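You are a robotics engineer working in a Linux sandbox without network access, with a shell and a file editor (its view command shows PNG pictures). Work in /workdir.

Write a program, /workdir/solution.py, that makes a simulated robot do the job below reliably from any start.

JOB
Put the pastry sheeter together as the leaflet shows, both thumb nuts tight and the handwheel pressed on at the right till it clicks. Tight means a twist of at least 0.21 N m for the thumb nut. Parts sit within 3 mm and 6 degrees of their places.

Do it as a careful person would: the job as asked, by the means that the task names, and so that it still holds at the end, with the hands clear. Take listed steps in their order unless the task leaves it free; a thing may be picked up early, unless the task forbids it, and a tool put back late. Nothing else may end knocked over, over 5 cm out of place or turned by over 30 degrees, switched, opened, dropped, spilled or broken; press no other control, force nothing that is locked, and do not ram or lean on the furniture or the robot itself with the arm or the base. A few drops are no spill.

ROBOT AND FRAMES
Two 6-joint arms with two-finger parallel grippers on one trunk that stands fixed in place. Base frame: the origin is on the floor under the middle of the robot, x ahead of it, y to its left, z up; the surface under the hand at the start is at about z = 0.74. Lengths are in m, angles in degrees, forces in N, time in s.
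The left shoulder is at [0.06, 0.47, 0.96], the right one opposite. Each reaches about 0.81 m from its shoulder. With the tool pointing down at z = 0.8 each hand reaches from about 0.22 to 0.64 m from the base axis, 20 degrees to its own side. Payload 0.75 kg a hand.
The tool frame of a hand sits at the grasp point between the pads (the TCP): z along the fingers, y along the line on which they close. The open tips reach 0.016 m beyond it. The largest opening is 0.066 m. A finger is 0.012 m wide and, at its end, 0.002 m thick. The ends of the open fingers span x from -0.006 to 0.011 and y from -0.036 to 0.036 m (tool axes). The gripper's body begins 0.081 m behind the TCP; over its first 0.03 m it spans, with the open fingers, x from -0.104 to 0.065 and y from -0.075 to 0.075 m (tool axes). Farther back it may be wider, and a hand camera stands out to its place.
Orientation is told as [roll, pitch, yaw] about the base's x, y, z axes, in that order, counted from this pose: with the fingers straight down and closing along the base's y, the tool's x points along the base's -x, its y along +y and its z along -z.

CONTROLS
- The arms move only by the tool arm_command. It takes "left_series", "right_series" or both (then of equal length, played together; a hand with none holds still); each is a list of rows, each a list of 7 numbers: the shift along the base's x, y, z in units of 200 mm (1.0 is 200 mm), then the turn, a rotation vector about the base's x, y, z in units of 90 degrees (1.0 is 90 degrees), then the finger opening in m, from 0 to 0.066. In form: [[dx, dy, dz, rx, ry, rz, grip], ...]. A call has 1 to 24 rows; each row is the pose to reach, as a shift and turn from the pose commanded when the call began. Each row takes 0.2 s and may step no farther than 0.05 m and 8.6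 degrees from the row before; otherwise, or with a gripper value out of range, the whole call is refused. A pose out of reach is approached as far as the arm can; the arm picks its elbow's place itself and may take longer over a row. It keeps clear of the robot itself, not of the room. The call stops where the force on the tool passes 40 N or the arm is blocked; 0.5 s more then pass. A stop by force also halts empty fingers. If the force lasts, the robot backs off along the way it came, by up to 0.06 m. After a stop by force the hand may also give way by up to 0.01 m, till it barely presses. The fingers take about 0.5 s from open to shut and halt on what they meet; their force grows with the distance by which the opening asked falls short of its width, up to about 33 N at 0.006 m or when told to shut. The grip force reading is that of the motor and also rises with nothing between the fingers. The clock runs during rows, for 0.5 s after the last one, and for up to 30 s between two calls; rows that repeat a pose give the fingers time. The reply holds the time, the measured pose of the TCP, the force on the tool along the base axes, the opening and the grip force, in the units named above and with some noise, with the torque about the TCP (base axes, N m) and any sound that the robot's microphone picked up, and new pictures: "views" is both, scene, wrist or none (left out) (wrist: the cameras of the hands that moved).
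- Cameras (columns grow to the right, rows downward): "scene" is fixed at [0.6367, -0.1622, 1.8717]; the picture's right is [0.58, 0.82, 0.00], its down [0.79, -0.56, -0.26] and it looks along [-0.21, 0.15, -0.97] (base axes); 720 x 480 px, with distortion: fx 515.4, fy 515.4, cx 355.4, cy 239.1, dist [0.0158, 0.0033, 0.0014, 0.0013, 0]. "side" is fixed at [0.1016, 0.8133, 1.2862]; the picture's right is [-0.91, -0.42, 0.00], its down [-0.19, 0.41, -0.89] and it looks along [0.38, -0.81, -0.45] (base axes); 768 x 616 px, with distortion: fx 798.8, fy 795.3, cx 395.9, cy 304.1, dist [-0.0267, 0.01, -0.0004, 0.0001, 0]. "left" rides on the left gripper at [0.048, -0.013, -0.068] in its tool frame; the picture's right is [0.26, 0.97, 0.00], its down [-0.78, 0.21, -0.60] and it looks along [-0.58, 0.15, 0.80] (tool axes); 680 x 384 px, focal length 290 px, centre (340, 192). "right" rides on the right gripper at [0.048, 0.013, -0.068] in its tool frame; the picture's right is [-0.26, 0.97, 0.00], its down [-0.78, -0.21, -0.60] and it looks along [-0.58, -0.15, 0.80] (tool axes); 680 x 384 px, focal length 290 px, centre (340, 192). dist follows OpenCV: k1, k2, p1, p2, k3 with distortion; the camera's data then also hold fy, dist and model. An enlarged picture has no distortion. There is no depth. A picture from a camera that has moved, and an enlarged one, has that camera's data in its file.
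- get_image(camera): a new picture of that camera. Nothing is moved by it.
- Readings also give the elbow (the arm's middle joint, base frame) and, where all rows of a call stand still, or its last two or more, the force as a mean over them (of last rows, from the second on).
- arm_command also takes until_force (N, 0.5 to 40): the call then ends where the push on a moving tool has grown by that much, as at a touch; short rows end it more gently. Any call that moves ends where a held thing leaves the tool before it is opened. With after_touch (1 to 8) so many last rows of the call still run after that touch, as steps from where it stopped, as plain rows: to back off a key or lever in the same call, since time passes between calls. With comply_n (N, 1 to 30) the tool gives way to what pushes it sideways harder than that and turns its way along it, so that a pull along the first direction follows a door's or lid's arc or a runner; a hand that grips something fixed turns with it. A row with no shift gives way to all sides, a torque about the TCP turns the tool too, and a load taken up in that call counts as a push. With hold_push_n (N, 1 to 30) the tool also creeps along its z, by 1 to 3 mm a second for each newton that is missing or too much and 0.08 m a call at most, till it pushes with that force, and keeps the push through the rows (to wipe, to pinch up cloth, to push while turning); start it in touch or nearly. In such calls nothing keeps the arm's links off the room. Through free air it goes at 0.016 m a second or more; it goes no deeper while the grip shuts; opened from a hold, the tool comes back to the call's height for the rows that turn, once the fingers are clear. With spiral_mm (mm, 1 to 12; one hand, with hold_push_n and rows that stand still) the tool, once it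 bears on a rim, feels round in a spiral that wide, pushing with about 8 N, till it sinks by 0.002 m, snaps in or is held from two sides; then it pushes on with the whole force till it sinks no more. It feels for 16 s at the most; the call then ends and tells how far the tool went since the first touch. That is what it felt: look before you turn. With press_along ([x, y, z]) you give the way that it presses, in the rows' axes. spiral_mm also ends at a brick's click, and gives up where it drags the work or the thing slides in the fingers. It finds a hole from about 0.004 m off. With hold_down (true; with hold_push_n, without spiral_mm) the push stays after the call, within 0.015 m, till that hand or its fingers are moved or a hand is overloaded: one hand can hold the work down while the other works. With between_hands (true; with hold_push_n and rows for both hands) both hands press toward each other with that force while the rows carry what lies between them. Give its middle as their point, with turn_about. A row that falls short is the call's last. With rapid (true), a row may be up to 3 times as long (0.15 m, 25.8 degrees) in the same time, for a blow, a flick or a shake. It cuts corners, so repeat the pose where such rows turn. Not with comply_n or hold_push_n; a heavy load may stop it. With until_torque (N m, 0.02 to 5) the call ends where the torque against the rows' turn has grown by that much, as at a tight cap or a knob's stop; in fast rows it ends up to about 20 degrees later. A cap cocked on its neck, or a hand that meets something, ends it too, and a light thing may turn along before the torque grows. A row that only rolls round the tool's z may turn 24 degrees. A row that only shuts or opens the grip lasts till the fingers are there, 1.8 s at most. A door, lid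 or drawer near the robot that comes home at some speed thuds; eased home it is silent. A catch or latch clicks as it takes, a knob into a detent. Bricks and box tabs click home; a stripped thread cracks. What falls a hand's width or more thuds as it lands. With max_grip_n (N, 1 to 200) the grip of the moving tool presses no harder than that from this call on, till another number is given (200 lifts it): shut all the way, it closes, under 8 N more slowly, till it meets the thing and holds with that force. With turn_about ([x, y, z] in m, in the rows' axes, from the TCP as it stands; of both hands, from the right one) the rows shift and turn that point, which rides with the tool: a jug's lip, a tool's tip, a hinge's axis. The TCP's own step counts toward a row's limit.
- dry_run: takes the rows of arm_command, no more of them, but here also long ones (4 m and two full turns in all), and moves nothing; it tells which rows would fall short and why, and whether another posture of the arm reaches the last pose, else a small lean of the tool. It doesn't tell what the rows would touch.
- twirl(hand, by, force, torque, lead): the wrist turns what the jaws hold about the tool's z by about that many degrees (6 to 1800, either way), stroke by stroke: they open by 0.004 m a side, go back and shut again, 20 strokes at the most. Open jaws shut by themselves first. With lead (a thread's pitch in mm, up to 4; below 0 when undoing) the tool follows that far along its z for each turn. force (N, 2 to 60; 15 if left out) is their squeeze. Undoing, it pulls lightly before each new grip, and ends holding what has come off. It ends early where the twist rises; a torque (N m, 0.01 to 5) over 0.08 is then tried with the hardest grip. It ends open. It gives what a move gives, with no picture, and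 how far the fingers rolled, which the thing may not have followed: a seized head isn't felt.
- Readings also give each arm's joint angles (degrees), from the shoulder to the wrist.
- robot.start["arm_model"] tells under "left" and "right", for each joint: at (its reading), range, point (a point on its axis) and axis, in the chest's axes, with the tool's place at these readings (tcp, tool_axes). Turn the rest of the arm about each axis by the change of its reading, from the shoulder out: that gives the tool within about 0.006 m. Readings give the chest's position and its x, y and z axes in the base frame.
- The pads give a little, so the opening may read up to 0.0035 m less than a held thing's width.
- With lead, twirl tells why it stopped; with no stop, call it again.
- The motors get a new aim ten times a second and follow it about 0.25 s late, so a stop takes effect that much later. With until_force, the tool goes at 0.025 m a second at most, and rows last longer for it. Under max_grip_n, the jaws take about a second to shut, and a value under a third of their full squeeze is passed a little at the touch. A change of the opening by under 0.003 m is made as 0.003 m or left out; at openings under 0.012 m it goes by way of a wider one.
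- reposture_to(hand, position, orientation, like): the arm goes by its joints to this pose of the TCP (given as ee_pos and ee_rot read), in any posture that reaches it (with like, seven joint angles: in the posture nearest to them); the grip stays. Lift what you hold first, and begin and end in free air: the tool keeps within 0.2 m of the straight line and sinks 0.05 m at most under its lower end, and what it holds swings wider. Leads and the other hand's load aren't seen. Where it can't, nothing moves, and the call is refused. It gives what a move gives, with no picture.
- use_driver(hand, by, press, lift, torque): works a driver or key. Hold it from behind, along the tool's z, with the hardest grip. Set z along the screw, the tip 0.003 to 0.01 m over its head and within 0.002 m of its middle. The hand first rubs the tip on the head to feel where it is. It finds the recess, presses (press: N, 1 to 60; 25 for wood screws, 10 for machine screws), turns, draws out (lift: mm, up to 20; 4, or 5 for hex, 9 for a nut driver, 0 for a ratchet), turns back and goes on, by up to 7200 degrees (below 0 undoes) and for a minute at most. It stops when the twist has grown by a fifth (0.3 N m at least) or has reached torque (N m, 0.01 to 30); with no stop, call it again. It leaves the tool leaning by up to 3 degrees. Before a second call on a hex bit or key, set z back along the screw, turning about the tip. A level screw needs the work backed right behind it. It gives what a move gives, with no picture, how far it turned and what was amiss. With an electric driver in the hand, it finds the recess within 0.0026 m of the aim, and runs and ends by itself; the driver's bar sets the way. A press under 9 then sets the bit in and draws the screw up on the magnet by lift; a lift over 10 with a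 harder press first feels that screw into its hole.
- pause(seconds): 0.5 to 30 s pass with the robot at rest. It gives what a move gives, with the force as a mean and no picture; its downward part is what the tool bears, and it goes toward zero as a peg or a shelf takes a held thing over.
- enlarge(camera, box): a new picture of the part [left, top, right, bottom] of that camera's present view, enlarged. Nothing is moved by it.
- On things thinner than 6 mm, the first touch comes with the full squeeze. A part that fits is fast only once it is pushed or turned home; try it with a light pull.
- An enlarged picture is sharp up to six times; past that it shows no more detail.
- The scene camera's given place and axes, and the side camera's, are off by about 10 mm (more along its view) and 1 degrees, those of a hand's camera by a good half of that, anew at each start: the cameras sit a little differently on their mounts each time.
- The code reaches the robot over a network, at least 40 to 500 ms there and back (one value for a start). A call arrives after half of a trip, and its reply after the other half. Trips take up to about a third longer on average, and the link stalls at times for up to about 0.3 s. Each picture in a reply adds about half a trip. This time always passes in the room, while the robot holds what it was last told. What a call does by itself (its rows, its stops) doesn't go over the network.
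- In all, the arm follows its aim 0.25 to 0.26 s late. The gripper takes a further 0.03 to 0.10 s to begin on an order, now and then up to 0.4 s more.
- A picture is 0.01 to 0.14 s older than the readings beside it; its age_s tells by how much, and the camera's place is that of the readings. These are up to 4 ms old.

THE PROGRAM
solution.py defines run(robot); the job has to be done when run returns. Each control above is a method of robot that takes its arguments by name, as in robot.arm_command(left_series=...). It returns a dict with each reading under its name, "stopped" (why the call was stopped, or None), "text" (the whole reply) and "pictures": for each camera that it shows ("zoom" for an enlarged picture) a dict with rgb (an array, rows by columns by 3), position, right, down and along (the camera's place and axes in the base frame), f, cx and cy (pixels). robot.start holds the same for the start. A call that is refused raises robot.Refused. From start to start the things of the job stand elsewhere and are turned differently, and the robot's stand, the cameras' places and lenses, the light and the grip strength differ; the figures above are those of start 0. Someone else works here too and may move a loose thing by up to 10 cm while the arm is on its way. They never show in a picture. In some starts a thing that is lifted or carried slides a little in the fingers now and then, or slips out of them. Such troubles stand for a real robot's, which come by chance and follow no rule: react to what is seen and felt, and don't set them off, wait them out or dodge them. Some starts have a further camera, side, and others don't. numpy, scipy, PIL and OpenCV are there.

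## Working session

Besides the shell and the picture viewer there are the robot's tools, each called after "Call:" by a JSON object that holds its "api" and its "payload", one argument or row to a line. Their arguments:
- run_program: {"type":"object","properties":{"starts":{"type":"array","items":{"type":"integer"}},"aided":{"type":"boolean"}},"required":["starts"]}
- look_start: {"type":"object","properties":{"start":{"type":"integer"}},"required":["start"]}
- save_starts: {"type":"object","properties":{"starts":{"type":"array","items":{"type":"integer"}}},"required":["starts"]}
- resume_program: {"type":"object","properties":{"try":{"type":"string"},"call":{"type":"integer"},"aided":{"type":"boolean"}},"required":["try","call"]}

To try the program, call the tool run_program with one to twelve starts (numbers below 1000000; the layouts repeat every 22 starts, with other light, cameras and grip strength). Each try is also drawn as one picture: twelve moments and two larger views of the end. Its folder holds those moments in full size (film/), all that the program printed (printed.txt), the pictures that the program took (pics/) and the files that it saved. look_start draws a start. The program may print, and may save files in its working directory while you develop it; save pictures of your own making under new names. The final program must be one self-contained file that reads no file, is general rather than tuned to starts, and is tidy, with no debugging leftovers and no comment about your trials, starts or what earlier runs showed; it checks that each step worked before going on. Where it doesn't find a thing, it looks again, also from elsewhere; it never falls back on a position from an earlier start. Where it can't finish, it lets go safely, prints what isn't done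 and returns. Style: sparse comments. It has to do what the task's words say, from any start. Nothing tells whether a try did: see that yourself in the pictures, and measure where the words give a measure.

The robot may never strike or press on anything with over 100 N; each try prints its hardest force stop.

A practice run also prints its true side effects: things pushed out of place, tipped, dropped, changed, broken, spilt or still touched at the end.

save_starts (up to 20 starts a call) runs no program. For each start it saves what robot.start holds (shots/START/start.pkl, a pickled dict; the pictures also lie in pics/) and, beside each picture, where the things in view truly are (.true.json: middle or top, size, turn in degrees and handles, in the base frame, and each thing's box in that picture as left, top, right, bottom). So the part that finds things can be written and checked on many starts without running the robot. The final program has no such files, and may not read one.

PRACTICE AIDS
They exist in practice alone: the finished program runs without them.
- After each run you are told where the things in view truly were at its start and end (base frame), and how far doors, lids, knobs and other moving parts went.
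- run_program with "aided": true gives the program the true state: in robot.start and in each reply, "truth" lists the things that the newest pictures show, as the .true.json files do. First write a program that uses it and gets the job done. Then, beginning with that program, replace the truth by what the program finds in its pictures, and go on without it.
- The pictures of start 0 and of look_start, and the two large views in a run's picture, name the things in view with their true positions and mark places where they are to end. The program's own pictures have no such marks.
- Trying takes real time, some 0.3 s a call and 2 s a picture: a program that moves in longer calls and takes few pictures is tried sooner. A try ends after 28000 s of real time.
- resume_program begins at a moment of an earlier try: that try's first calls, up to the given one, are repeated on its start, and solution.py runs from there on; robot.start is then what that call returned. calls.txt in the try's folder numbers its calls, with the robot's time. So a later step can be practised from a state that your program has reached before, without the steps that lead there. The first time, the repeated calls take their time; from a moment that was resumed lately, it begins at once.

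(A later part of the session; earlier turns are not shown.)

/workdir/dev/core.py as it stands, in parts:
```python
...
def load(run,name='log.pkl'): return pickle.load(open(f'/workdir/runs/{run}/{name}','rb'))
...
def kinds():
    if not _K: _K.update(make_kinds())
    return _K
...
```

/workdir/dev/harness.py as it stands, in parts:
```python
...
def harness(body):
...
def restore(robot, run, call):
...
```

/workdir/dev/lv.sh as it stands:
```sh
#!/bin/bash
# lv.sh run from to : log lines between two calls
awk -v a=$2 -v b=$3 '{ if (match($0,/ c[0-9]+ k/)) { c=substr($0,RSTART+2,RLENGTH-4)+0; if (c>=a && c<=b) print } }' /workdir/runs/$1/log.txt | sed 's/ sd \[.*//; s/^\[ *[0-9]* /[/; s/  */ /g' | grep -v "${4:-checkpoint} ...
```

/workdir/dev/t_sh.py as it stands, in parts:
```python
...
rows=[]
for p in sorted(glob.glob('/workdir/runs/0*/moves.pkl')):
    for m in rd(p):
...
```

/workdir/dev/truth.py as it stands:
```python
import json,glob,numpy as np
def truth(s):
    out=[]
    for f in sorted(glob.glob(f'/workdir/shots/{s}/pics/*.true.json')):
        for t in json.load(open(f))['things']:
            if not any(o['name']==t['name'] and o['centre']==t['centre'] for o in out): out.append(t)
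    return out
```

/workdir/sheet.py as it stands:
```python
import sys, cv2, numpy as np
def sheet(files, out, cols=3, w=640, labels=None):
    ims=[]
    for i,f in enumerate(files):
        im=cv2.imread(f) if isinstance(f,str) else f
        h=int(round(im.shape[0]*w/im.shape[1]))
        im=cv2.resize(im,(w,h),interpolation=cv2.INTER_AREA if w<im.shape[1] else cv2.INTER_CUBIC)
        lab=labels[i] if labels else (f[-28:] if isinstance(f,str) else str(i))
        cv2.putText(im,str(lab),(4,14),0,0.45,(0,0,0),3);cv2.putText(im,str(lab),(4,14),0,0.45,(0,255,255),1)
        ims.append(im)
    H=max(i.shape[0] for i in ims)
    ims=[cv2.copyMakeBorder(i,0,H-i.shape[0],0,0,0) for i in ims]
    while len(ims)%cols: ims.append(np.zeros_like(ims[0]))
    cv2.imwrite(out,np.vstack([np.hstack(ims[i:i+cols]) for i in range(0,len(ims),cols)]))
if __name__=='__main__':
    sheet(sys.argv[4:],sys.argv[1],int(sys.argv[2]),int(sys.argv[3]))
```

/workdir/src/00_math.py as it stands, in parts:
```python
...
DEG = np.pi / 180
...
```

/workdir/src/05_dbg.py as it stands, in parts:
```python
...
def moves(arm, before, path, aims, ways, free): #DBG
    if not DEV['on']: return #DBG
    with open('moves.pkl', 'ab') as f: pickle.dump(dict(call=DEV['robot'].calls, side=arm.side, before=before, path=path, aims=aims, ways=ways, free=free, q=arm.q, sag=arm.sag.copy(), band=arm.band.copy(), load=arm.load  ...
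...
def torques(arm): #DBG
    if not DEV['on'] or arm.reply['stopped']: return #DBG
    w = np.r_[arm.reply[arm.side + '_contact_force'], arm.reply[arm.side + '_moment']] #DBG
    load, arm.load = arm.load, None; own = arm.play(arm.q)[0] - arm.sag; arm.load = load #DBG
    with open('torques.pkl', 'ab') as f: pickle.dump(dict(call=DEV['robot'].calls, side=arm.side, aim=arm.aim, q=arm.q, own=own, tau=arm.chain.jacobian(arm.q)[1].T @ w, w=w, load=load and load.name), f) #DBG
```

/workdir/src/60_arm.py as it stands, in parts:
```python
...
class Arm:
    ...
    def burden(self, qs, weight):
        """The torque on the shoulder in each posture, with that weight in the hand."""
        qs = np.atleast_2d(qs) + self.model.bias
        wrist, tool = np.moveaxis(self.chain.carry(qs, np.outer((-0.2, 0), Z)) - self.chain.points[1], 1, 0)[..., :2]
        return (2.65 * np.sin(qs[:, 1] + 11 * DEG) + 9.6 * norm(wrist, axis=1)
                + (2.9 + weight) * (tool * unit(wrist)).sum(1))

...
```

```bash
cd /workdir && dev/lv.sh 031_start59 554 692 'sight\|checkpoint' 400 | cut -c1-420; for s in 65 45 53 61 50; do grep -h 'stroke \|strokes' runs/031_start$s/log.txt | cut -c1-90; done; cat dev/show.py | head -30
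```

```text
[c554 k174] inspect left thumb nut 0.93 n 574 [ 0.11 0.11 7.3 0.21 0.05 -0. ]
[c554 k175] == left thumb nut
[c554 k175] stroke left 6.6 n 11 tilt 25 cam up False
[c556 k175] adrift [ 0.66 0.09 -0.03 -0.38 0.29 0.62]
[c591 k176] strokes 30 h -0.5 op 28.1 [0.08 0.09 0.12 0.1 0.11 0.14 0.11 0.12 0.13 0.08 0.12 0.11 0.09 0.11 0.06 0.12 0.1 0.07 0.09 0.1 0.11 0.07 0.11 0.11 0.14 0.13 0.11 0.08 0.42 0.49]
[c608 k176] twists [0.08 0.04 0.07 0.42 0.35 0.26 0.17 0.06 0.34 0.49 0.39 0.34]
[c611 k177] inspect left thumb nut 0.88 n 722 [0.1 0.32 0.9 0.13 0.22 0. ]
[c611 k178] == right thumb nut
[c611 k178] plan right thumb nut: right g10 w28 cost 0.6 via 0 [0.3, 0.3] tilt [20, 20] open 42 rel 0 
[c616 k178] recheck thumb nut 0.91 0.91 n 338 p=[-183.7 -415.5 -1.1] r=[-0.5 -0.3 -3.1] by [-0.69 -0.52 -1.07]
[c616 k178] identify 0.91 rank 2.18 vs 2.19 p=[-183.7 -415.5 -1. ] r=[-0.6 -0.2 0. ]
[c618 k179] at grasp [-1.66 -0.66 0.08 0.01 0.42 -0.06]
[c619 k179] shut 27.8 of 28.5 force 33.3 [-1.77 -0.85 -0.32 0.03 0.32 -0.06]
[c622 k179] feel 0.88 n 565 slip 1 [ 0.31 -0.01 -0.29 -0.24 0.46 -0.09]
[c622 k180] plan right thumb nut: right g102 w28 cost 0.3 via 0 [0.3] tilt [20] open 42 rel 0 
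[c626 k181] feel 0.92 n 544 slip 1 [ 0.01 0.02 -0.07 -0. -0.01 -0. ]
[c627 k182] above [-0.17 -0.11 20.05 -0.32 0.14 0.01]
[c628 k182] above [-0.23 -0.06 18.86 -0.22 0.04 0.04]
[c629 k182] above [-0.1 -0.03 19.76 -0.12 -0.06 0.08]
[c630 k182] peck [ 0.13 0.27 7.88 0.25 -0.15 -0.28]
[c631 k182] down 0 [ 0.65 0.31 7.62 0.36 -0.75 -0.03]
[c636 k183] inspect right thumb nut 0.95 n 540 [ 0.19 0.11 7.54 0.23 0.06 -0. ]
[c636 k184] == right thumb nut
[c636 k184] stroke right 7.8 n 11 tilt 0 cam up False
[c672 k185] strokes 30 h -0.3 op 24.1 [0.07 0.07 0.06 0.03 0.05 0.05 0.01 0.06 0.05 0.08 0.03 0.09 0.07 0.05 0.1 0.07 0.05 0.07 0.08 0.05 0.05 0.06 0.05 0.05 0.04 0.07 0.09 0.07 0.17 0.36]
[c689 k185] twists [-0.03 0.01 0.07 0.22 0.19 0.16 0.31 0.5 0.39 0.39 0.03 0.13]
[c690 k185] adrift [-0.01 -0.03 1.48 0.05 -1.1 0.13]
[c692 k186] inspect right thumb nut 0.85 n 727 [-0.61 -1.16 -0.56 0.59 -0.37 0. ]
[c692 k187] == handwheel
[c692 k187] plan handwheel: right g25 w14 cost 5.9 via 0 [0.0, 5.4] tilt [0, 60] open 20 rel 5 
[1483 c563 k177]  stroke right 5.4 n 11 tilt 35 cam up False
[2155 c597 k178]   strokes 30 h -0.6 op 27.9 [0.16 0.14 0.15 0.16 0.18 0.17 0.16 0.17 0.18
[2272 c647 k187]  stroke right 7.2 n 11 tilt 15 cam up False
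[2676 c681 k188]   strokes 30 h 0.0 op 27.9 [0.09 0.07 0.06 0.08 0.09 0.09 0.08 0.08 0.04 
[1860 c600 k180]  stroke left 6.8 n 11 tilt 20 cam up False
[2462 c635 k181]   strokes 30 h 0.5 op 28.3 [0.07 0.05 0.05 0.09 0.09 0.09 0.07 0.06 0.06 
[2683 c720 k196]  stroke right 3.5 n 10 tilt 40 cam up False
[3252 c757 k197]   strokes 33 h -0.1 op 28.4 [0.13 0.11 0.12 0.12 0.14 0.13 0.12 0.11 0.16
[1755 c629 k196]  stroke left 7.1 n 11 tilt 15 cam up False
[2344 c668 k197]   strokes 32 h -0.0 op 28.4 [0.07 0.08 0.09 0.08 0.05 0.12 0.08 0.08 0.12
[2453 c716 k206]  stroke right 5.6 n 11 tilt 35 cam up False
[3139 c758 k207]   strokes 37 h -1.7 op 28.1 [0.09 0.17 0.1  0.13 0.13 0.13 0.1  0.13 0.09
[1619 c532 k174]  stroke left 6.7 n 11 tilt 20 cam up False
[2336 c569 k175]   strokes 30 h -0.1 op 27.9 [0.1  0.09 0.1  0.06 0.07 0.09 0.07 0.12 0.08
[2451 c611 k183]  stroke right 7.1 n 11 tilt 15 cam up False
[2907 c646 k184]   strokes 30 h -0.5 op 28.5 [0.09 0.01 0.03 0.04 0.04 0.08 0.03 0.06 0.06
[1657 c548 k173]  stroke left 8.0 n 11 tilt 0 cam up False
[2423 c591 k174]   strokes 37 h -1.6 op 28.2 [0.06 0.04 0.08 0.06 0.08 0.06 0.04 0.07 0.06
[2534 c636 k182]  stroke right 6.9 n 11 tilt 20 cam up False
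[2949 c670 k183]   strokes 30 h 0.2 op 28.2 [0.09 0.09 0.11 0.12 0.12 0.09 0.12 0.11 0.13 
# show.py cols width run:n[:view[:crop]] ...
from core import *
ims=[];lab=[]
for a in sys.argv[3:]:
    r=a.split(':'); sh,b,o=kept(r[0],int(r[1])); v=sh.views[int(r[2]) if len(r)>2 and r[2] else -1]
    ims.append(draw(sh,v,b,o+b,crop=int(r[3]) if len(r)>3 else None,gap=7,up=1.5)); lab.append(a)
sheet(ims,'/workdir/v/a.png',int(sys.argv[1]),int(sys.argv[2]),lab)
```

```bash
cd /workdir && dev/lv.sh 031_start46 60 200 'zzz' 170 | cut -c1-170 | head -60
```

```text
[c60 k16] confirm bridge plate 0.80 0.80 n 491 p=[-74.7 290.4 7.5] r=[-0.2 -0.2 -0. ]
[c61 k17] confirm wooden roller 0.74 0.74 n 371 p=[ 89. 289.8 23.1] r=[ 0.1 -0. 0. ]
[c62 k18] confirm finger guard 0.84 0.84 n 170 p=[-169.9 -0.2 22.4] r=[ 0. -0. 0.]
[c63 k19] confirm handwheel 0.73 0.73 n 387 p=[-148.1 -190.1 38.1] r=[-0.2 0.6 -0.1]
[c64 k21] examine scene [ 12. -344. 8.] [('dough table', 0.73)] p=[ 12.9 -340.7 -0.4] r=[0.6 1.1 2. ]
[c65 k22] examine scene [ 116. -352. 8.] [('dough table', 0.48)] p=[ 126.2 -374.7 0.1] r=[2.1 1.4 6.9]
[c66 k23] examine scene [ 118. -408. 8.] [('dough table', 0.46)] p=[ 126.7 -374.7 -0.3] r=[2.2 1.1 7.1]
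[c67 k24] examine scene [ 120. -296. 8.] [('dough table', 0.3)] p=[ 162.3 -343. -7.8] r=[-0.6 4.4 91.6]
[c68 k25] examine scene [-176. 120. 8.] [('dough table', 0.4)] p=[-230.1 114.9 12.8] r=[ 0.2 89.7 0.6]
[c69 k26] examine scene [ -68. -448. 8.] [('flour pan', 0.84)] p=[ -64.9 -419.6 0.4] r=[-0.5 -0.7 -4. ]
[c70 k27] examine scene [-172. 268. 8.] [('gap block', 0.84)] p=[-173. 264.9 -0.1] r=[-0.1 0.1 9.3]
[c71 k28] examine scene [-204. 194. 8.] [('gap block', 0.79)] p=[-204. 193. -0.1] r=[ 0. 0.1 82.8]
[c72 k29] examine scene [-176. 120. 8.] [('top block', 0.72)] p=[-179. 119. 0.1] r=[ 0.4 0.3 145.7]
[c73 k30] examine scene [ 124. -302. 8.] [('top block', 0.19)] p=[ 129.1 -313.9 10.5] r=[-91.9 -3.4 0.4]
[c74 k31] examine scene [-202. 330. 8.] [('top block', 0.76)] p=[-203. 327. -0.] r=[ 0. 0.3 78.7]
[c75 k32] examine scene [-144. 424. 8.] [('lower bearing', 0.78), ('thumb nut', 0.36)] p=[-143.9 418. -0.1] r=[-0.2 -0.3 90.7]
[c76 k33] examine scene [-206. -312. 8.] [('lower bearing', 0.23), ('thumb nut', 0.8)] p=[-205.2 -307.9 -0.1] r=[0.4 0.6 0.5]
[c77 k34] examine scene [-206. -444. 8.] [('lower bearing', 0.26), ('thumb nut', 0.77)] p=[-201.7 -447. -15. ] r=[ 0.4 0.4 -3.7]
[c78 k35] examine scene [-56. 442. 8.] [('lower bearing', 0.67)] p=[-50.7 449.4 -15.3] r=[-0. -0.2 80.4]
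[c81 k35] adrift [ 0.59 -0.46 0.05 -0.09 -0.19 0.63]
[c84 k35] adrift [ 0.13 0.65 -1.68 -0.83 0.63 1.12]
[c104 k36] examine right [ 116. -348. 8.] [('dough table', 0.39)] p=[ 124.5 -378.9 -0.7] r=[-0.6 0. 0. ]
[c104 k37] examine right [ 118. -404. 8.] [('dough table', 0.43)] p=[ 129.8 -378. -1. ] r=[-2. 2. 3.]
[c105 k38] examine right [ 118. -292. 8.] [('dough table', 0.36)] p=[ 201.2 -261.5 26.4] r=[ 115.2 28.3 -124.6]
[c105 k38] checkpoint 105
[c105 k38] == flour pan
[c105 k38] plan flour pan: right g178 w3 cost 5.7 via 0 [0.2, 3.8] tilt [30, 31] open 16 rel 2 
[c107 k38] recheck flour pan 0.66 0.66 n 262 p=[ -65.5 -421.3 0.2] r=[ 2.1 3.3 -4.3] by [-0.09 -2.11 -0.24]
[c110 k39] at grasp [-0.31 -0.16 -0.38 -0.01 0.09 -0.2 ]
[c111 k39] shut 1.9 of 2.6 force 30.6 [-0.41 -0.16 -0.78 -0.01 0.09 -0.2 ]
[c114 k39] feel 0.73 n 151 slip 1 [-0.39 -0.01 -0.59 0.18 -0.69 0.29]
[c114 k40] plan flour pan: right g204 w3 cost 7.7 via 0 [7.7] tilt [30] open 16 rel 2 
[c118 k40] sight right wrong 0.7 score 0.78 n 795 [ 0.21 -1.09 0.11 0.04 0.03 0.22]
[c119 k41] feel 0.75 n 172 slip 1 [-0.09 0.03 -0.14 0.11 -0. -0.03]
[c120 k43] adrift [-0.02 -0.43 -1.82 -0.12 0.88 -0.15]
[c120 k43] above [ 2.39 2.14 127.78 0.03 -0.27 0.4 ]
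[c121 k43] peck [ 1.18 0.94 113.66 0.15 -0.35 0.25]
[c124 k43] feel 0.76 n 170 slip 1 [ 0.3 0.02 1.57 0.02 -2.09 -0.05]
[c125 k45] above [ 0.19 1.79 13.38 0.3 -0.36 0.18]
[c126 k45] above [ 1.24 -0.47 11.78 0.09 -0.2 -0.13]
[c127 k45] above [-1.41 0.3 11.87 -0.14 0.13 0.14]
[c129 k45] sight right wrong 0.7 score 0.83 n 240 [ 0.15 -1.37 -0.46 0.07 0.08 0.14]
[c130 k46] feel 0.76 n 160 slip 1 [-0.02 0.05 -0.03 -0.05 -0.03 0.04]
[c131 k48] above [ 0.55 -0.98 10.72 -0.06 -0.02 0.02]
[c132 k48] above [-0.95 1.59 12.74 0.04 -0.02 0.01]
[c133 k48] above [-0.91 -1.09 8.54 -0.08 0.17 0.22]
[c134 k48] peck [-1.19 1.63 5.23 0.65 -0.04 0.02]
[c137 k48] feel 0.75 n 156 slip 1 [-0.19 -0.07 -0.4 -0.03 0.29 -0.14]
[c139 k50] above [ 1.81 -0.39 16.29 0.29 -0.7 0.27]
[c140 k50] peck [ 0.16 0.68 1.93 0.46 -0.14 0.29]
[c143 k50] feel 0.73 n 149 slip 1 [-0.09 -0.04 -0.19 -0.09 0.21 -0.08]
[c144 k52] down 0 [-0.72 -0.53 2.32 -0.06 -0.22 0.23]
[c149 k52] sight right wrong 0.7 score 0.82 n 884 [-0.06 -1.47 -0.31 0.01 -0.04 -0.01]
[c149 k53] inspect flour pan 0.89 n 283 [-0.33 -2.72 0.22 -0.03 -0.05 0.23]
[c153 k54] sight right wrong 0.6 score 0.78 n 1259 [-0.31 0.39 0.07 -0.07 -0.12 -0.07]
[c153 k55] inspect flour pan 0.89 n 789 [-0.24 -2.46 0.02 0.02 -0.27 0.15]
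[c156 k56] sight right wrong 0.5 score 0.81 n 2487 [-0.4 -0.62 -0.2 0.06 -0.07 0.03]
[c156 k57] inspect flour pan 0.86 n 1255 [-0.26 -2.5 0.05 0.02 -0.3 0.14]
[c156 k58] TROUBLE the flour pan does not sit right
[c156 k58] checkpoint 156
```

```bash
cd /workdir && n=$(grep -n '== steel' runs/031_start36/log.txt | head -1 | cut -d: -f1); tail -n +$n runs/031_start36/log.txt | sed 's/^\[ *[0-9]* /[/; s/  */ /g' | cut -c1-200 | grep -v checkpoint | head -22; grep -c TROUBLE runs/031_start*/log.txt; grep -h TROUBLE runs/031_start{36,65,45,53,59,61,50,40,47}/log.txt | grep -v 'wheel\|stopped' | cut -c1-100
```

```text
[c255 k79] == steel roller
[c255 k79] plan steel roller: left g68 w38 cost 16.5 via 1 [5.8, 1.2, 0.8, 0.1] tilt [42, 30] open 50 rel 0 p=[-169. 137. 19.] r=[ 0. 0. 30.]
[c258 k79] adrift [ 0.1 0.11 -0.8 -0.88 0.34 1.14]
[c260 k79] recheck steel roller 0.80 0.80 n 308 p=[ 9.9 288.4 19.5] r=[-0.4 0. -0.3] by [ 0.54 -1.03 -2.78]
[c262 k80] adrift [-0.14 -0.33 0.71 1.19 -0.03 -1.01]
[c263 k80] at grasp [-0.97 -0.67 0.32 -0.07 0.16 0.02]
[c264 k80] shut 37.4 of 37.5 force 33.0 [ 0.72 -0.47 0.71 -0.03 -0.12 0.26]
[c267 k80] feel 0.88 n 146 slip 1 [-0.14 0.38 1.36 -0.07 1.65 0.09] sd [0.08 0.49 0.21 0.27 0.6 0.12]
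[c267 k81] plan steel roller: left g98 w38 cost 9.2 via 1 [1.2, 0.8, 0.1] tilt [28] open 50 rel 0 p=[-169. 137. 19.] r=[ 0. 0. 30.]
[c268 k81] ! arm_command stopped in row 16 (left hand): the arm was blocked; the commanded pose is now the measured one []
[c268 k81] TROUBLE the left arm was stopped: stopped in row 16 (left hand): the arm was blocked; the commanded pose is now the measured one
[c268 k81] == steel roller
[c269 k81] feel 0.90 n 148 slip 1 [ 0.02 0.02 0.08 0. 0.1 -0. ] sd [0.06 0.19 0.14 0.15 0.2 0.09]
[c269 k82] plan steel roller: left g98 w38 cost 9.2 via 1 [1.2, 0.8, 0.1] tilt [28] open 50 rel 0 p=[-169. 137. 19.] r=[ 0. 0. 30.]
[c270 k82] ! arm_command stopped in row 24 (left hand): the arm was blocked; the commanded pose is now the measured one []
[c270 k82] TROUBLE the left arm was stopped: stopped in row 24 (left hand): the arm was blocked; the commanded pose is now the measured one
[c270 k82] == steel roller
[c271 k82] feel 0.85 n 147 slip 1 [ 0.11 -0.08 -0.02 0.02 0.1 -0.03] sd [0.07 0.19 0.14 0.15 0.2 0.09]
[c271 k83] plan steel roller: left g98 w38 cost 9.2 via 1 [1.2, 0.8, 0.1] tilt [28] open 50 rel 0 p=[-169. 137. 19.] r=[ 0. 0. 30.]
[c272 k83] ! arm_command stopped in row 24 (left hand): the arm was blocked; the commanded pose is now the measured one []
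[c272 k83] TROUBLE the left arm was stopped: stopped in row 24 (left hand): the arm was blocked; the commanded pose is now the measured one
[c272 k83] == steel roller
runs/031_start36/log.txt:5
runs/031_start40/log.txt:5
runs/031_start45/log.txt:9
runs/031_start46/log.txt:5
runs/031_start47/log.txt:6
runs/031_start50/log.txt:3
runs/031_start53/log.txt:2
runs/031_start59/log.txt:5
runs/031_start61/log.txt:7
runs/031_start65/log.txt:6
[ 264 c74 k33] TROUBLE the flour pan is no longer where it was
[1012 c310 k97] TROUBLE the gap block is no longer where it was
[3467 c818 k211] TROUBLE the right arm fell short
[1369 c495 k152] TROUBLE the front dough table does not sit right
[ 485 c132 k49] TROUBLE the fingers missed the lower bearing
[ 514 c144 k50] TROUBLE the fingers missed the lower bearing
[ 550 c146 k52] TROUBLE the left lower bearing sticks on the way in
[ 597 c160 k55] TROUBLE the left lower bearing sticks on the way in
[ 670 c174 k58] TROUBLE the left lower bearing sticks on the way in
[1148 c377 k117] TROUBLE the dough table has shifted in the fingers
[1320 c425 k133] TROUBLE the back dough table does not sit right
[1338 c431 k134] TROUBLE no grasp takes the dough table to its place
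[1349 c435 k135] TROUBLE no grasp takes the dough table to its place
[1359 c439 k136] TROUBLE no grasp takes the dough table to its place
[1386 c488 k141] TROUBLE no dough table is in sight
[1462 c519 k144] TROUBLE no dough table is in sight
[1536 c551 k147] TROUBLE no dough table is in sight
[1560 c559 k150] TROUBLE the dough table is no longer where it was
```

```bash
cd /workdir && cat dev/core.py | head -60; cat > dev/t_stall.py <<'EOF'
from core import *
import pickle
def loadall(p):
    out=[]
    with open(p,'rb') as f:
        while True:
            try: out.append(pickle.load(f))
            except EOFError: return out
run=sys.argv[1]; a,b=int(sys.argv[2]),int(sys.argv[3])
exec(open('/workdir/dev/harness.py').read())
class R: pass
job=restore(R(),run,int(sys.argv[4]))
for t in loadall(f'/workdir/runs/{run}/torques.pkl'):
    if a<=t['call']<=b:
        arm=job.arms[t['side']=='right']; w=job.kinds[t['load']].weight if t['load'] else 0
        print(t['call'],t['side'],'q',t['q']/DEG,'aim-q',(t['aim']-t['q'])/DEG,'burden',arm.burden(t['q'],w))
EOF
cd dev && python3 t_stall.py 031_start36 256 290 255; sed -n 266,272p ../runs/031_start36/calls.txt
```

```text
import glob,sys,pickle,time,json
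sys.path.insert(0,'/workdir'); sys.path.insert(0,'/workdir/dev')
for _f in sorted(glob.glob('/workdir/src/*.py')):
    exec(compile(open(_f).read(),_f,'exec'))
from sheet import sheet
np.set_printoptions(suppress=True,precision=2,linewidth=170)
def load(run,name='log.pkl'): return pickle.load(open(f'/workdir/runs/{run}/{name}','rb'))
def draw(shot,view,bodies,others=(),up=1,gap=3,gamma=0.8,crop=None,reach=0.6*MM):
    im=(255*(view.rgb[...,::-1]/255.)**gamma).astype(np.uint8)
    im=cv2.resize(im,None,fx=up,fy=up,interpolation=cv2.INTER_CUBIC)
    one=Shot(shot.T,[view],shot.riders); allp=[]
    for b in bodies:
        P,t=one.visible(view,b,others,gap)
        if not len(P): continue
        m=Matches(one,view,b,P,t,reach); s=m.support(); allp.append(m.uv)
        for (u,v),q in zip((m.uv+0.5)*up-0.5,s):
            cv2.circle(im,(int(round(u*16)),int(round(v*16))),int(8*up**.5),(0,255,0) if q>0.4 else (255,0,255),-1,cv2.LINE_AA,4)
    if crop is not None and allp:
        p=np.vstack(allp)*up; lo=np.maximum(p.min(0)-crop,0).astype(int); hi=(p.max(0)+crop).astype(int)
        im=im[lo[1]:hi[1],lo[0]:hi[0]]
    return im
from truth import truth
def start(s): return pickle.load(open(f'/workdir/shots/{s}/start.pkl','rb'))
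def true_world(things):
    g=[t for t in things if t['name']=='finger guard'][0]; R=turn(Z*(g['yaw']+90)*DEG)
    return pose(np.r_[g['centre'][:2],0.755]+R@X*0.170,R)
_K={}
def kinds():
    if not _K: _K.update(make_kinds())
    return _K
def unpack(e):
    name,T,margin,corners=e
    if corners is not None:
        s=Shape()
        for c in corners: s.solid(c/MM)
        return Body(s.done(),T,name,margin)
    if name in kinds(): return Part(kinds()[name],T)
    return {'frame':FRAME,'mat':MAT,'holders':HOLDERS,'leaflet':LEAFLET}[name]
def kept(run,n):
    d=pickle.load(open(sorted(glob.glob(f'/workdir/runs/{run}*/keep/{n:03d}.pkl'),key=len)[0],'rb'))
    vs=[View(dict(rgb=cv2.imdecode(j,1)[...,::-1].copy(),f=f,cx=c[0]+.5,cy=c[1]+.5)) for j,f,c in d['views']]
    return Shot(d['T'],vs,[unpack(e) for e in d['riders']]),[unpack(e) for e in d['bodies']],[unpack(e) for e in d['others']]
256 right q [ -9.64 -25.9  126.16 -13.29  55.89 -30.31] aim-q [-0.68 -1.26 -0.04  0.48 -0.09 -0.17] burden [2.27]
257 right q [-29.88 -39.78 130.07  -0.08  64.96   0.37] aim-q [-0.24 -0.99  0.05  0.09  0.11 -0.  ] burden [0.89]
258 left q [30.49 44.1  76.65 43.29 29.63 71.13] aim-q [-0.03 -0.38 -0.28  1.24 -0.68 -1.09] burden [8.87]
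261 left q [30.5  44.06 76.75 43.14 29.48 71.27] aim-q [-0.01 -1.6  -0.46  0.27  0.08 -0.14] burden [8.87]
262 left q [31.09 51.21 72.78 48.16 27.43 66.24] aim-q [ 0.29 -0.05 -1.5  -0.89 -0.2   0.91] burden [9.19]
263 left q [31.31 51.54 72.21 47.11 27.45 67.26] aim-q [ 0.13 -0.16 -1.17 -0.07 -0.11  0.08] burden [9.21]
264 left q [31.32 51.64 71.99 46.95 27.15 67.47] aim-q [ 0.11 -0.27 -0.95  0.09  0.18 -0.13] burden [9.23]
265 left q [31.38 49.17 71.96 43.18 29.29 71.95] aim-q [ 0.   -3.91 -1.1   0.32 -0.27 -0.07] burden [12.23]
266 left q [31.35 49.04 71.49 40.94 30.34 74.46] aim-q [ 0.05 -5.5  -0.85  0.8  -0.19 -0.53] burden [12.23]
277 left q [31.53 48.99 65.63 34.89 30.45 81.57] aim-q [ 0.07 -5.    0.58  0.17 -0.08 -0.4 ] burden [12.56]
282 left q [31.74 48.98 64.65 33.47 31.89 84.25] aim-q [ 0.04 -5.01  0.8   0.12 -0.42 -0.11] burden [12.58]
266 494.5 s arm_command
267 494.6 s get_image
268 500.2 s arm_command
269 500.3 s get_image
270 507.6 s arm_command
271 507.7 s get_image
272 515.2 s arm_command
```

```bash
cd /workdir/dev && cat > t_stall2.py <<'EOF'
from core import *
import pickle,re
def loadall(p):
    out=[]
    with open(p,'rb') as f:
        while True:
            try: out.append(pickle.load(f))
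            except EOFError: return out
exec(open('/workdir/dev/harness.py').read())
class R: pass
K=kinds(); make_kinds=lambda: K
for d in sorted(glob.glob('/workdir/runs/028_*')+glob.glob('/workdir/runs/03[01]_*')):
    run=d.split('/')[-1]
    cks=sorted(int(re.findall(r'ck_(\d+)',p)[0]) for p in glob.glob(d+'/ck_*'))
    job=restore(R(),run,cks[0]); M=loadall(d+'/moves.pkl'); TQ=loadall(d+'/torques.pkl')
    for side in ('left','right'):
        arm=job.arms[side=='right']
        up=[(arm.burden(m['q'],0)[0],(m['q']-m['aims'][-1])[1]/DEG) for m in M if m['side']==side and m['free'] and not m['load'] and m['ways'][1]<0 and (m['path'][-1]-(m['path'][-2] if len(m['path'])>1 else m['before']))[1]<-DEG]
        dn=[(arm.burden(m['q'],0)[0],(m['q']-m['aims'][-1])[1]/DEG) for m in M if m['side']==side and m['free'] and not m['load'] and m['ways'][1]>0 and (m['path'][-1]-(m['path'][-2] if len(m['path'])>1 else m['before']))[1]>DEG]
        f=lambda a: np.polyval(np.polyfit(*np.array(a).T,1),8) if len(a)>2 else np.nan
        st=[(round(arm.burden(m['before'],4.8)[0],1),round(arm.burden(m['q'],4.8)[0],1),round((m['q']-m['before'])[1]/DEG,1),round((m['q']-m['aims'][-1])[1]/DEG,1)) for m in M if m['side']==side and m['load']=='steel roller' and m['ways'][1]<0]
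        if st: print(run[:3],run[9:],'L',int(run[9:])%22,side[0],f'lag up {f(up):.2f} dn {f(dn):.2f}',str(st[:2]).replace('np.float64','').replace('(','').replace('),',''))
EOF
python3 t_stall2.py
```

```text
028 25 L 3 l lag up 2.58 dn -0.31 [11.8 11.7 -3.5 3.9) 7.7 7.7 -0.3 2.8))]
028 26 L 4 l lag up 2.61 dn 0.27 [11.1 11.0 -3.8 3.7) 11.8 11.7 -0.2 4.0))]
028 26 L 4 r lag up 2.48 dn 0.30 [11.3 11.2 -3.9 3.5) 9.9 9.9 -0.1 3.4))]
028 28 L 6 l lag up 2.83 dn 0.25 [9.0 8.8 -4.6 3.2))]
028 33 L 11 l lag up 2.90 dn 0.12 [10.9 10.8 -3.8 3.8) 13.1 13.1 0.1 4.6))]
028 38 L 16 l lag up 2.89 dn 0.30 [7.7 7.5 -5.3 3.0) 11.6 10.8 -9.2 4.1))]
028 43 L 21 l lag up 2.40 dn 0.49 [12.2 12.2 -0.6 6.6) 12.2 12.2 -1.8 3.6))]
030 42 L 20 l lag up 2.43 dn 0.29 [11.9 11.8 -4.2 4.0) 11.0 11.0 -0.1 3.6))]
030 42 L 20 r lag up 2.76 dn 0.20 [11.7 11.6 -3.4 4.1) 10.9 10.9 0.0 3.8))]
030 52 L 8 l lag up 2.77 dn 0.14 [10.3 10.2 -4.2 3.9) 12.6 12.6 0.1 4.5))]
031 36 L 14 l lag up 2.85 dn 0.21 [12.3 12.2 -2.6 5.5))]
031 40 L 18 l lag up 2.69 dn 0.28 [11.1 11.0 -4.4 3.7) 12.6 12.6 -0.0 4.0))]
031 45 L 1 l lag up 2.49 dn 0.33 [10.4 10.3 -4.3 3.4) 12.2 12.2 -0.0 3.9))]
031 47 L 3 l lag up 2.62 dn 0.26 [11.3 11.2 -3.9 4.1) 10.7 10.8 -0.0 3.7))]
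031 47 L 3 r lag up 2.45 dn 0.30 [11.8 11.7 -3.6 4.0) 10.5 10.5 -0.2 3.4))]
031 50 L 6 l lag up 2.69 dn 0.23 [8.8 8.6 -4.8 3.2))]
031 53 L 9 l lag up 3.13 dn 0.32 [10.1 9.9 -4.5 3.1))]
031 59 L 15 l lag up 2.85 dn 0.21 [9.8 9.6 -4.7 3.3) 10.5 10.5 -0.2 3.7))]
031 59 L 15 r lag up 2.64 dn 0.24 [11.9 11.9 -3.3 3.9) 10.4 8.0 -18.4 3.2))]
031 61 L 17 l lag up 2.70 dn 0.10 [10.5 10.4 -4.2 3.6) 12.3 12.4 0.1 4.0))]
031 65 L 21 l lag up 2.62 dn 0.39 [11.1 11.0 -4.2 3.9) 10.8 10.8 -0.1 3.5))]
031 65 L 21 r lag up 2.61 dn 0.21 [12.0 12.0 -3.3 4.5) 10.8 10.8 0.0 3.9))]
```

```bash
cd /workdir && dev/lv.sh 031_start40 358 440 'checkpoint\|above' 150 | cut -c1-150 | head -60
```

```text
[c358 k110] peck [ 0.56 -0.67 19.97 0.01 -0.12 -0. ]
[c359 k110] down 0 [ 0.06 -0.94 0.43 -0.28 -0.04 -0.08]
[c364 k110] sight right wrong 0.6 score 0.86 n 592 [-1. -0.52 0.08 -0.01 -0.12 -0.1 ]
[c364 k111] inspect right top block 0.89 n 305 [-0.21 -0.48 -0.78 -0.07 0.27 0.05]
[c364 k112] == back dough table
[c364 k112] plan back dough table: right g154 w2 cost 15.0 via 0 [0.1, 12.6] tilt [20, 23] open 16 rel 3 
[c366 k112] recheck dough table 0.77 0.77 n 476 p=[ 0.5 -299.9 -1. ] r=[0.1 0.3 0.1] by [ 0.63 -0.21 -0.85]
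[c368 k113] at grasp [-0.9 -0.44 1.17 -0.03 0.22 -0.02]
[c369 k113] shut 2.2 of 2.5 force 33.3 [-1.23 -0.29 0.17 -0.03 0.12 -0.04]
[c372 k113] feel 0.84 n 178 slip 1 [-0.27 0.01 -0.02 -0.04 -0.29 -0.32]
[c372 k114] plan back dough table: right g204 w2 cost 12.2 via 0 [12.2] tilt [24] open 16 rel 3 
[c376 k114] sight right wrong 0.5 score 0.62 n 204 [-2. 0.42 -0.19 -0.26 -0.43 -0.15]
[c377 k115] feel 0.69 n 536 slip 8 [ 3.28 -0.9 -10.13 -0.06 -3.45 0.76]
[c377 k117] TROUBLE the dough table has shifted in the fingers
[c377 k117] == back dough table
[c380 k117] feel 0.71 n 470 slip 1 [ 0.07 -0.08 -0.01 -0.03 0.04 0.12]
[c380 k119] plan back dough table: right g204 w2 cost 23.6 via 1 [1.3, 0.1, 13.0] tilt [24] open 16 rel 0 p=[-125. 0. 0.] r=[0. 0. 0.]
[c385 k119] feel 0.82 n 174 slip 1 [-0.26 0.18 1.24 0.21 2.2 -0.52]
[c388 k120] set down [ 2.45 4.56 7.6 1.25 -0.85 0.31]
[c391 k120] == back dough table
[c391 k120] plan back dough table: right g154 w2 cost 14.5 via 0 [0.1, 12.2] tilt [20, 23] open 16 rel 3 
[c393 k120] recheck dough table 0.78 0.78 n 459 p=[-123.7 4.1 -1. ] r=[0. 0.5 0.9] by [-0.99 -0.83 -1.04]
[c395 k121] at grasp [ 0.52 1.83 0.64 0.08 0.13 -0.04]
[c396 k121] shut 2.2 of 2.5 force 32.9 [ 2.68 3.33 0.24 0.59 -0.34 0.1 ]
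[c399 k121] feel 0.84 n 163 slip 1 [ 1.28 -0.46 -0.17 0.32 0.29 0.13]
[c399 k122] plan back dough table: right g204 w2 cost 12.6 via 0 [12.6] tilt [23] open 16 rel 3 
[c402 k122] sight right wrong 0.5 score 0.54 n 191 [-1.92 0.25 0.08 -0.29 -0.41 -0.25]
[c403 k123] feel 0.76 n 533 slip 8 [ 1.76 0.16 -5.21 0.39 -2.92 0.46]
[c406 k125] peck [ 0.48 0.54 13.92 0.46 -0.37 0.04]
[c409 k125] feel 0.69 n 431 slip 1 [-2.4 -0.41 4.95 -0.3 -1.59 0.33]
[c410 k127] down 0 [-0.56 0.73 3.41 0.2 0.17 0.04]
[c415 k127] sight right wrong 0.5 score 0.82 n 74 [-1.73 0.48 0.02 -0.32 -0.49 -0.18]
[c415 k128] inspect back dough table 0.79 n 260 [-1.56 0.34 6.04 2.83 -1.25 0.88]
[c419 k129] sight right wrong 0.6 score 0.87 n 498 [-0.46 0.33 0.41 -0.04 0.01 -0.14]
[c419 k130] inspect back dough table 0.66 n 1230 [-1.51 -0.22 6.74 2.85 -1.69 0.82]
[c425 k131] sight left wrong 0.6 score 0.73 n 734 [ 0.05 0.64 0.27 -0.08 -0.04 -0.07]
[c425 k132] inspect back dough table 0.70 n 1858 [-0.61 0.7 6.33 3.69 -3.81 0.97]
[c425 k133] TROUBLE the back dough table does not sit right
[c425 k133] == back dough table
[c431 k133] recheck dough table 0.74 0.74 n 776 p=[61.6 0.8 71.1] r=[ 3.8 -3.7 1. ] by [ 0.23 0.09 -0.31]
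[c431 k134] TROUBLE no grasp takes the dough table to its place
[c431 k134] == back dough table
[c435 k134] recheck dough table 0.75 0.75 n 762 p=[61.4 0.9 70.9] r=[ 3.7 -3.6 1. ] by [-0.14 0.15 -0.24]
[c435 k135] TROUBLE no grasp takes the dough table to its place
[c435 k135] == back dough table
[c439 k135] recheck dough table 0.76 0.76 n 780 p=[61.5 0.6 70.9] r=[ 3.8 -3.7 1. ] by [ 0.05 -0.32 0.05]
[c439 k136] TROUBLE no grasp takes the dough table to its place
```

```bash
cd /workdir/dev && python3 show.py 3 620 031_start40:114:0 031_start40:116:0 031_start40:117 031_start40:124:0 031_start40:126:0 031_start40:131
```

```text
(no output)
```

View /workdir/v/a.png

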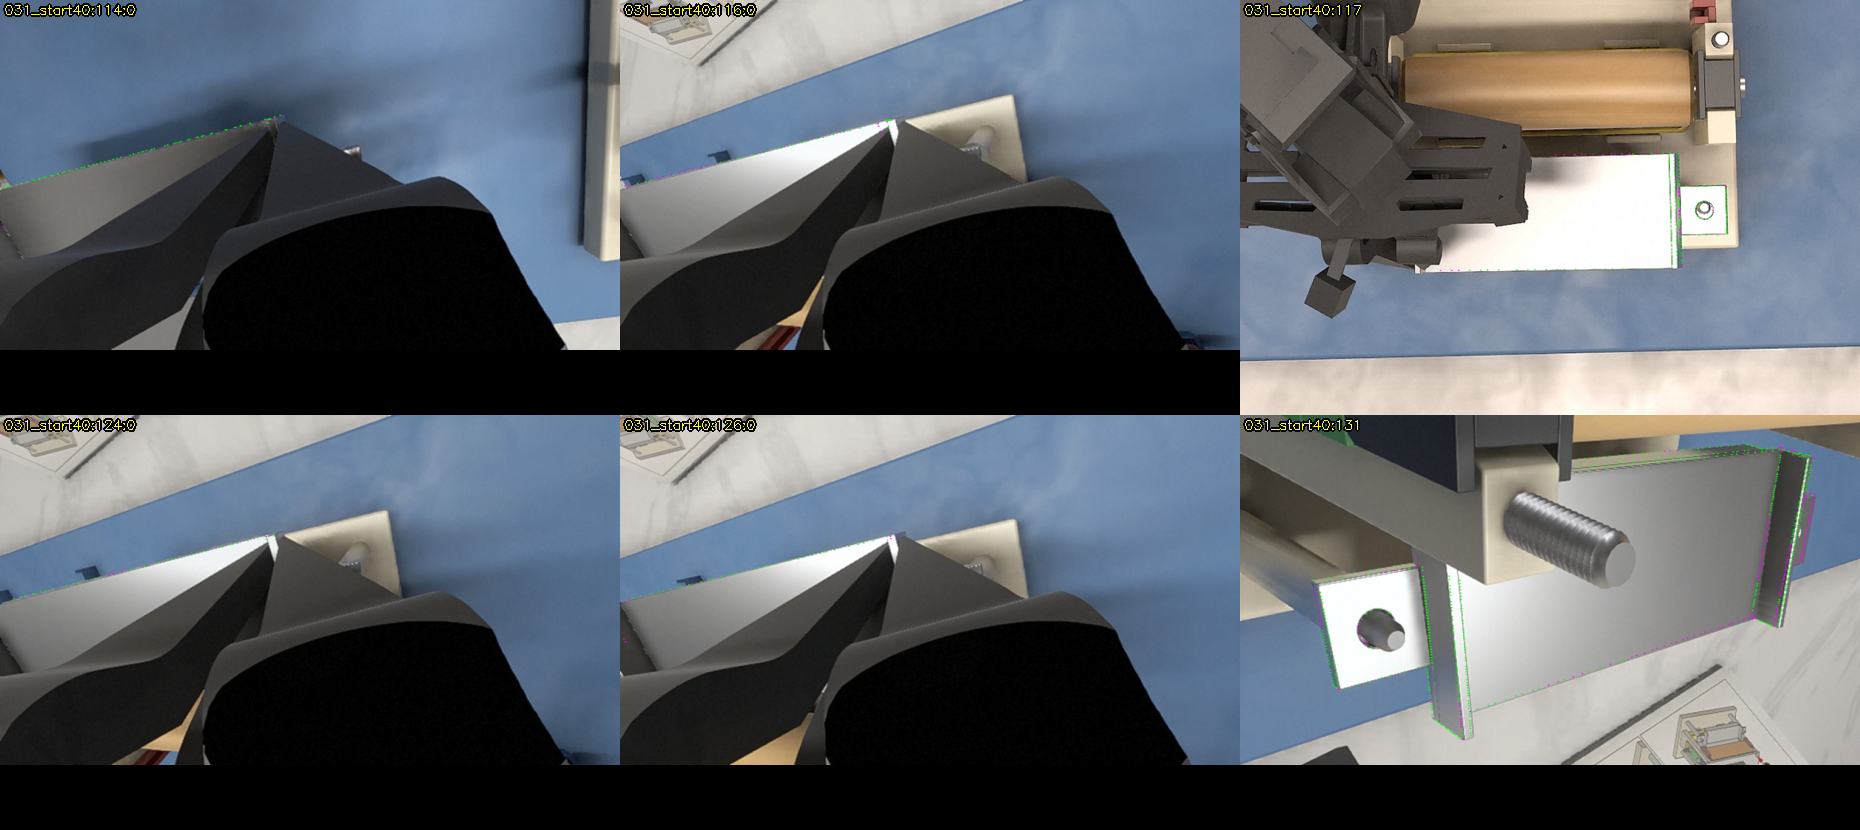

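```bash
cd /workdir && dev/lv.sh 031_start46 156 175 'checkpoint\|above' 150 | cut -c1-150 | head -16; echo; dev/lv.sh 031_start47 395 490 'checkpoint\|above' 150 | cut -c1-150 | head -40;  grep 'dough' runs/031_start47/log.txt | head -8 | cut -c1-170
```

```text
[c156 k56] sight right wrong 0.5 score 0.81 n 2487 [-0.4 -0.62 -0.2 0.06 -0.07 0.03]
[c156 k57] inspect flour pan 0.86 n 1255 [-0.26 -2.5 0.05 0.02 -0.3 0.14]
[c156 k58] TROUBLE the flour pan does not sit right
[c156 k58] == flour pan
[c161 k58] recheck flour pan 0.89 0.67 n 225 p=[-0.9 -2.8 16.2] r=[ -0.4 0.8 179.8] by [-0.67 -0.22 1.12]
[c161 k59] plan flour pan: right g178 w3 cost 15.8 via 0 [6.2, 7.8] tilt [30, 31] open 16 rel 2 
[c164 k59] recheck flour pan 0.88 0.88 n 254 p=[-0.6 -3. 15.8] r=[ -0.2 -0.2 -179.8] by [ 0.39 -0.25 -0.42]
[c164 k60] TROUBLE the flour pan keeps eluding the hand
[c164 k60] == flour pan
[c169 k60] recheck flour pan 0.88 0.66 n 231 p=[-1. -2.7 16.6] r=[ -0.1 0.7 179.9] by [-0.46 0.29 0.88]
[c169 k61] plan flour pan: right g178 w3 cost 12.1 via 0 [2.5, 7.8] tilt [30, 31] open 16 rel 2 
[c172 k61] recheck flour pan 0.88 0.88 n 254 p=[-0.7 -3. 15.4] r=[ -0.5 0.2 -179.6] by [ 0.36 -0.39 -1.23]
[c172 k62] TROUBLE the flour pan keeps eluding the hand
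[c172 k62] == flour pan

[c396 k120] at grasp [ 0.44 0.1 1.28 0.23 -0.1 0.04]
[c397 k120] shut 19.5 of 20.7 force 31.2 [ 0.31 -0.52 0.99 -0.12 -0.12 0.1 ]
[c400 k120] feel 0.81 n 518 slip 1 [ 0.63 -0.19 -0.41 -0.09 0.46 0.06]
[c400 k121] plan right top block: right g384 w21 cost 0.4 via 0 [0.4] tilt [15] open 34 rel 1 
[c403 k121] sight right wrong 0.5 score 0.83 n 328 [-0.24 -0.3 0.06 0.06 -0.01 0.08]
[c403 k122] feel 0.85 n 402 slip 1 [-0.04 -0. 0.09 -0.02 -0.12 -0.14]
[c405 k123] peck [ 0.16 0.31 20.6 -0.01 0.05 0.15]
[c406 k123] down 0 [ 0.17 -0.04 1.13 -0.11 0.03 0.4 ]
[c411 k123] sight right wrong 0.5 score 0.78 n 422 [ 0.04 -0.46 -1.3 0.12 -0.16 0.15]
[c411 k124] inspect right top block 0.92 n 287 [ 0.39 -0.53 -1.48 0.03 -0.04 0.17]
[c411 k125] == back dough table
[c411 k125] plan back dough table: right g160 w2 cost 2.9 via 0 [0.0, 0.6] tilt [10, 10] open 16 rel 1 
[c413 k125] recheck dough table 0.66 0.66 n 650 p=[ 1. -300.2 -1.6] r=[-0.3 -1.1 -0.1] by [ 0.72 -1.39 -1.07]
[c416 k126] at grasp [-0.25 -0.69 0.29 -0. 0.18 0.26]
[c417 k126] shut 2.4 of 2.5 force 31.4 [ 0.12 -0.44 0.28 -0.11 0.08 -0.23]
[c420 k126] feel 0.63 n 665 slip 8 [ 1.44 -0.32 0.02 -0.07 1.95 0.13]
[c420 k127] plan back dough table: right g204 w2 cost 0.7 via 0 [0.7] tilt [8] open 16 rel 1 
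[c424 k127] sight right wrong 0.5 score 0.70 n 558 [-0.31 -0.36 0.72 0.04 -0.09 0.03]
[c425 k128] feel 0.66 n 1032 slip 1 [ 0. 0.15 0.13 0.06 0.87 -0.21]
[c428 k130] peck [-0.21 -0.46 4.63 0.05 0.08 0.09]
[c431 k130] feel 0.67 n 1001 slip 1 [ 0.65 0.06 0.07 0.3 0.51 -0.21]
[c432 k132] down 0 [ 0.67 -0.25 0.33 0.02 -0.03 0. ]
[c437 k132] sight right wrong 0.5 score 0.77 n 616 [-0.6 -0.94 2.47 0.23 -0.22 -0.02]
[c437 k133] inspect back dough table 0.72 n 1029 [ 0.16 0.15 2.82 -0.23 -0.03 -0.04]
[c443 k134] sight left wrong 0.6 score 0.74 n 914 [-0.16 1.29 1.15 -0.01 -0.06 0.01]
[c443 k135] inspect back dough table 0.66 n 2030 [ 0.46 1.09 1.25 0.38 -0.08 0.19]
[c443 k136] == front dough table
[c443 k136] plan front dough table: right g162 w2 cost 2.5 via 0 [0.0, 0.3] tilt [1, 0] open 16 rel 1 
[c448 k136] recheck dough table 0.79 0.79 n 775 p=[ 124.9 -330.8 -1. ] r=[ -0.5 0.1 138.7] by [-0.04 -0.71 -0.56]
[c450 k137] at grasp [-0.86 -1.09 -0.5 -0.01 0.09 -0.21]
[c451 k137] shut 2.4 of 2.5 force 31.0 [-0.76 -1.08 -0.7 -0.01 0.09 -0.11]
[c454 k137] feel 0.71 n 690 slip 1 [ 0.4 0.18 0.05 -0.49 0.5 0.17]
[c454 k138] plan front dough table: right g204 w2 cost 0.3 via 0 [0.3] tilt [1] open 16 rel 1 
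[c455 k138] ! arm_command stopped in row 17 (right hand): the held thing left the tool; the commanded pose is now the measured one []
[c455 k138] TROUBLE the right arm was stopped: stopped in row 17 (right hand): the held thing left the tool; the commanded pose is now the measured on
[c455 k138] == front dough table
[c458 k138] adrift [ 0.72 0.24 -1.93 -1.2 2.25 1.52]
[c461 k138] overview 0.67
[c462 k140] examine scene [ 74. -120. 8.] [('dough table', 0.34)] p=[ 147.8 -122.5 27.8] r=[-130.2 -0. 124.3]
[c464 k140] adrift [-0.56 0.38 -0.49 0.06 0.03 -0.69]
[ 215 c60 k21]  examine scene [   0. -290.    8.] [('dough table', 0.73)] p=[   0.1 -298.6   -0.6] r=[ 0.7 -0.2 -0.1]
[ 218 c61 k22]  examine scene [ 100. -358.    8.] [('dough table', 0.75)] p=[ 124.9 -329.8   -0.5] r=[  0.1  -1.6 139.1]
[1191 c411 k125] == back dough table
[1195 c411 k125]  plan back dough table: right g160 w2 cost 2.9 via 0 [0.0, 0.6] tilt [10, 10] open 16 rel 1 
[1201 c413 k125]  recheck dough table 0.66 0.66 n 650 p=[   1.  -300.2   -1.6] r=[-0.3 -1.1 -0.1] by [ 0.72 -1.39 -1.07]
[1220 c420 k127]  plan back dough table: right g204 w2 cost 0.7 via 0 [0.7] tilt [8] open 16 rel 1 
[1260 c437 k133]  inspect back dough table 0.72 n 1029 [ 0.16  0.15  2.82 -0.23 -0.03 -0.04] sd [0.05 0.05 0.13 0.1  0.13 0.04]
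[1272 c443 k135]  inspect back dough table 0.66 n 2030 [ 0.46  1.09  1.25  0.38 -0.08  0.19] sd [0.03 0.02 0.03 0.02 0.09 0.03]
```

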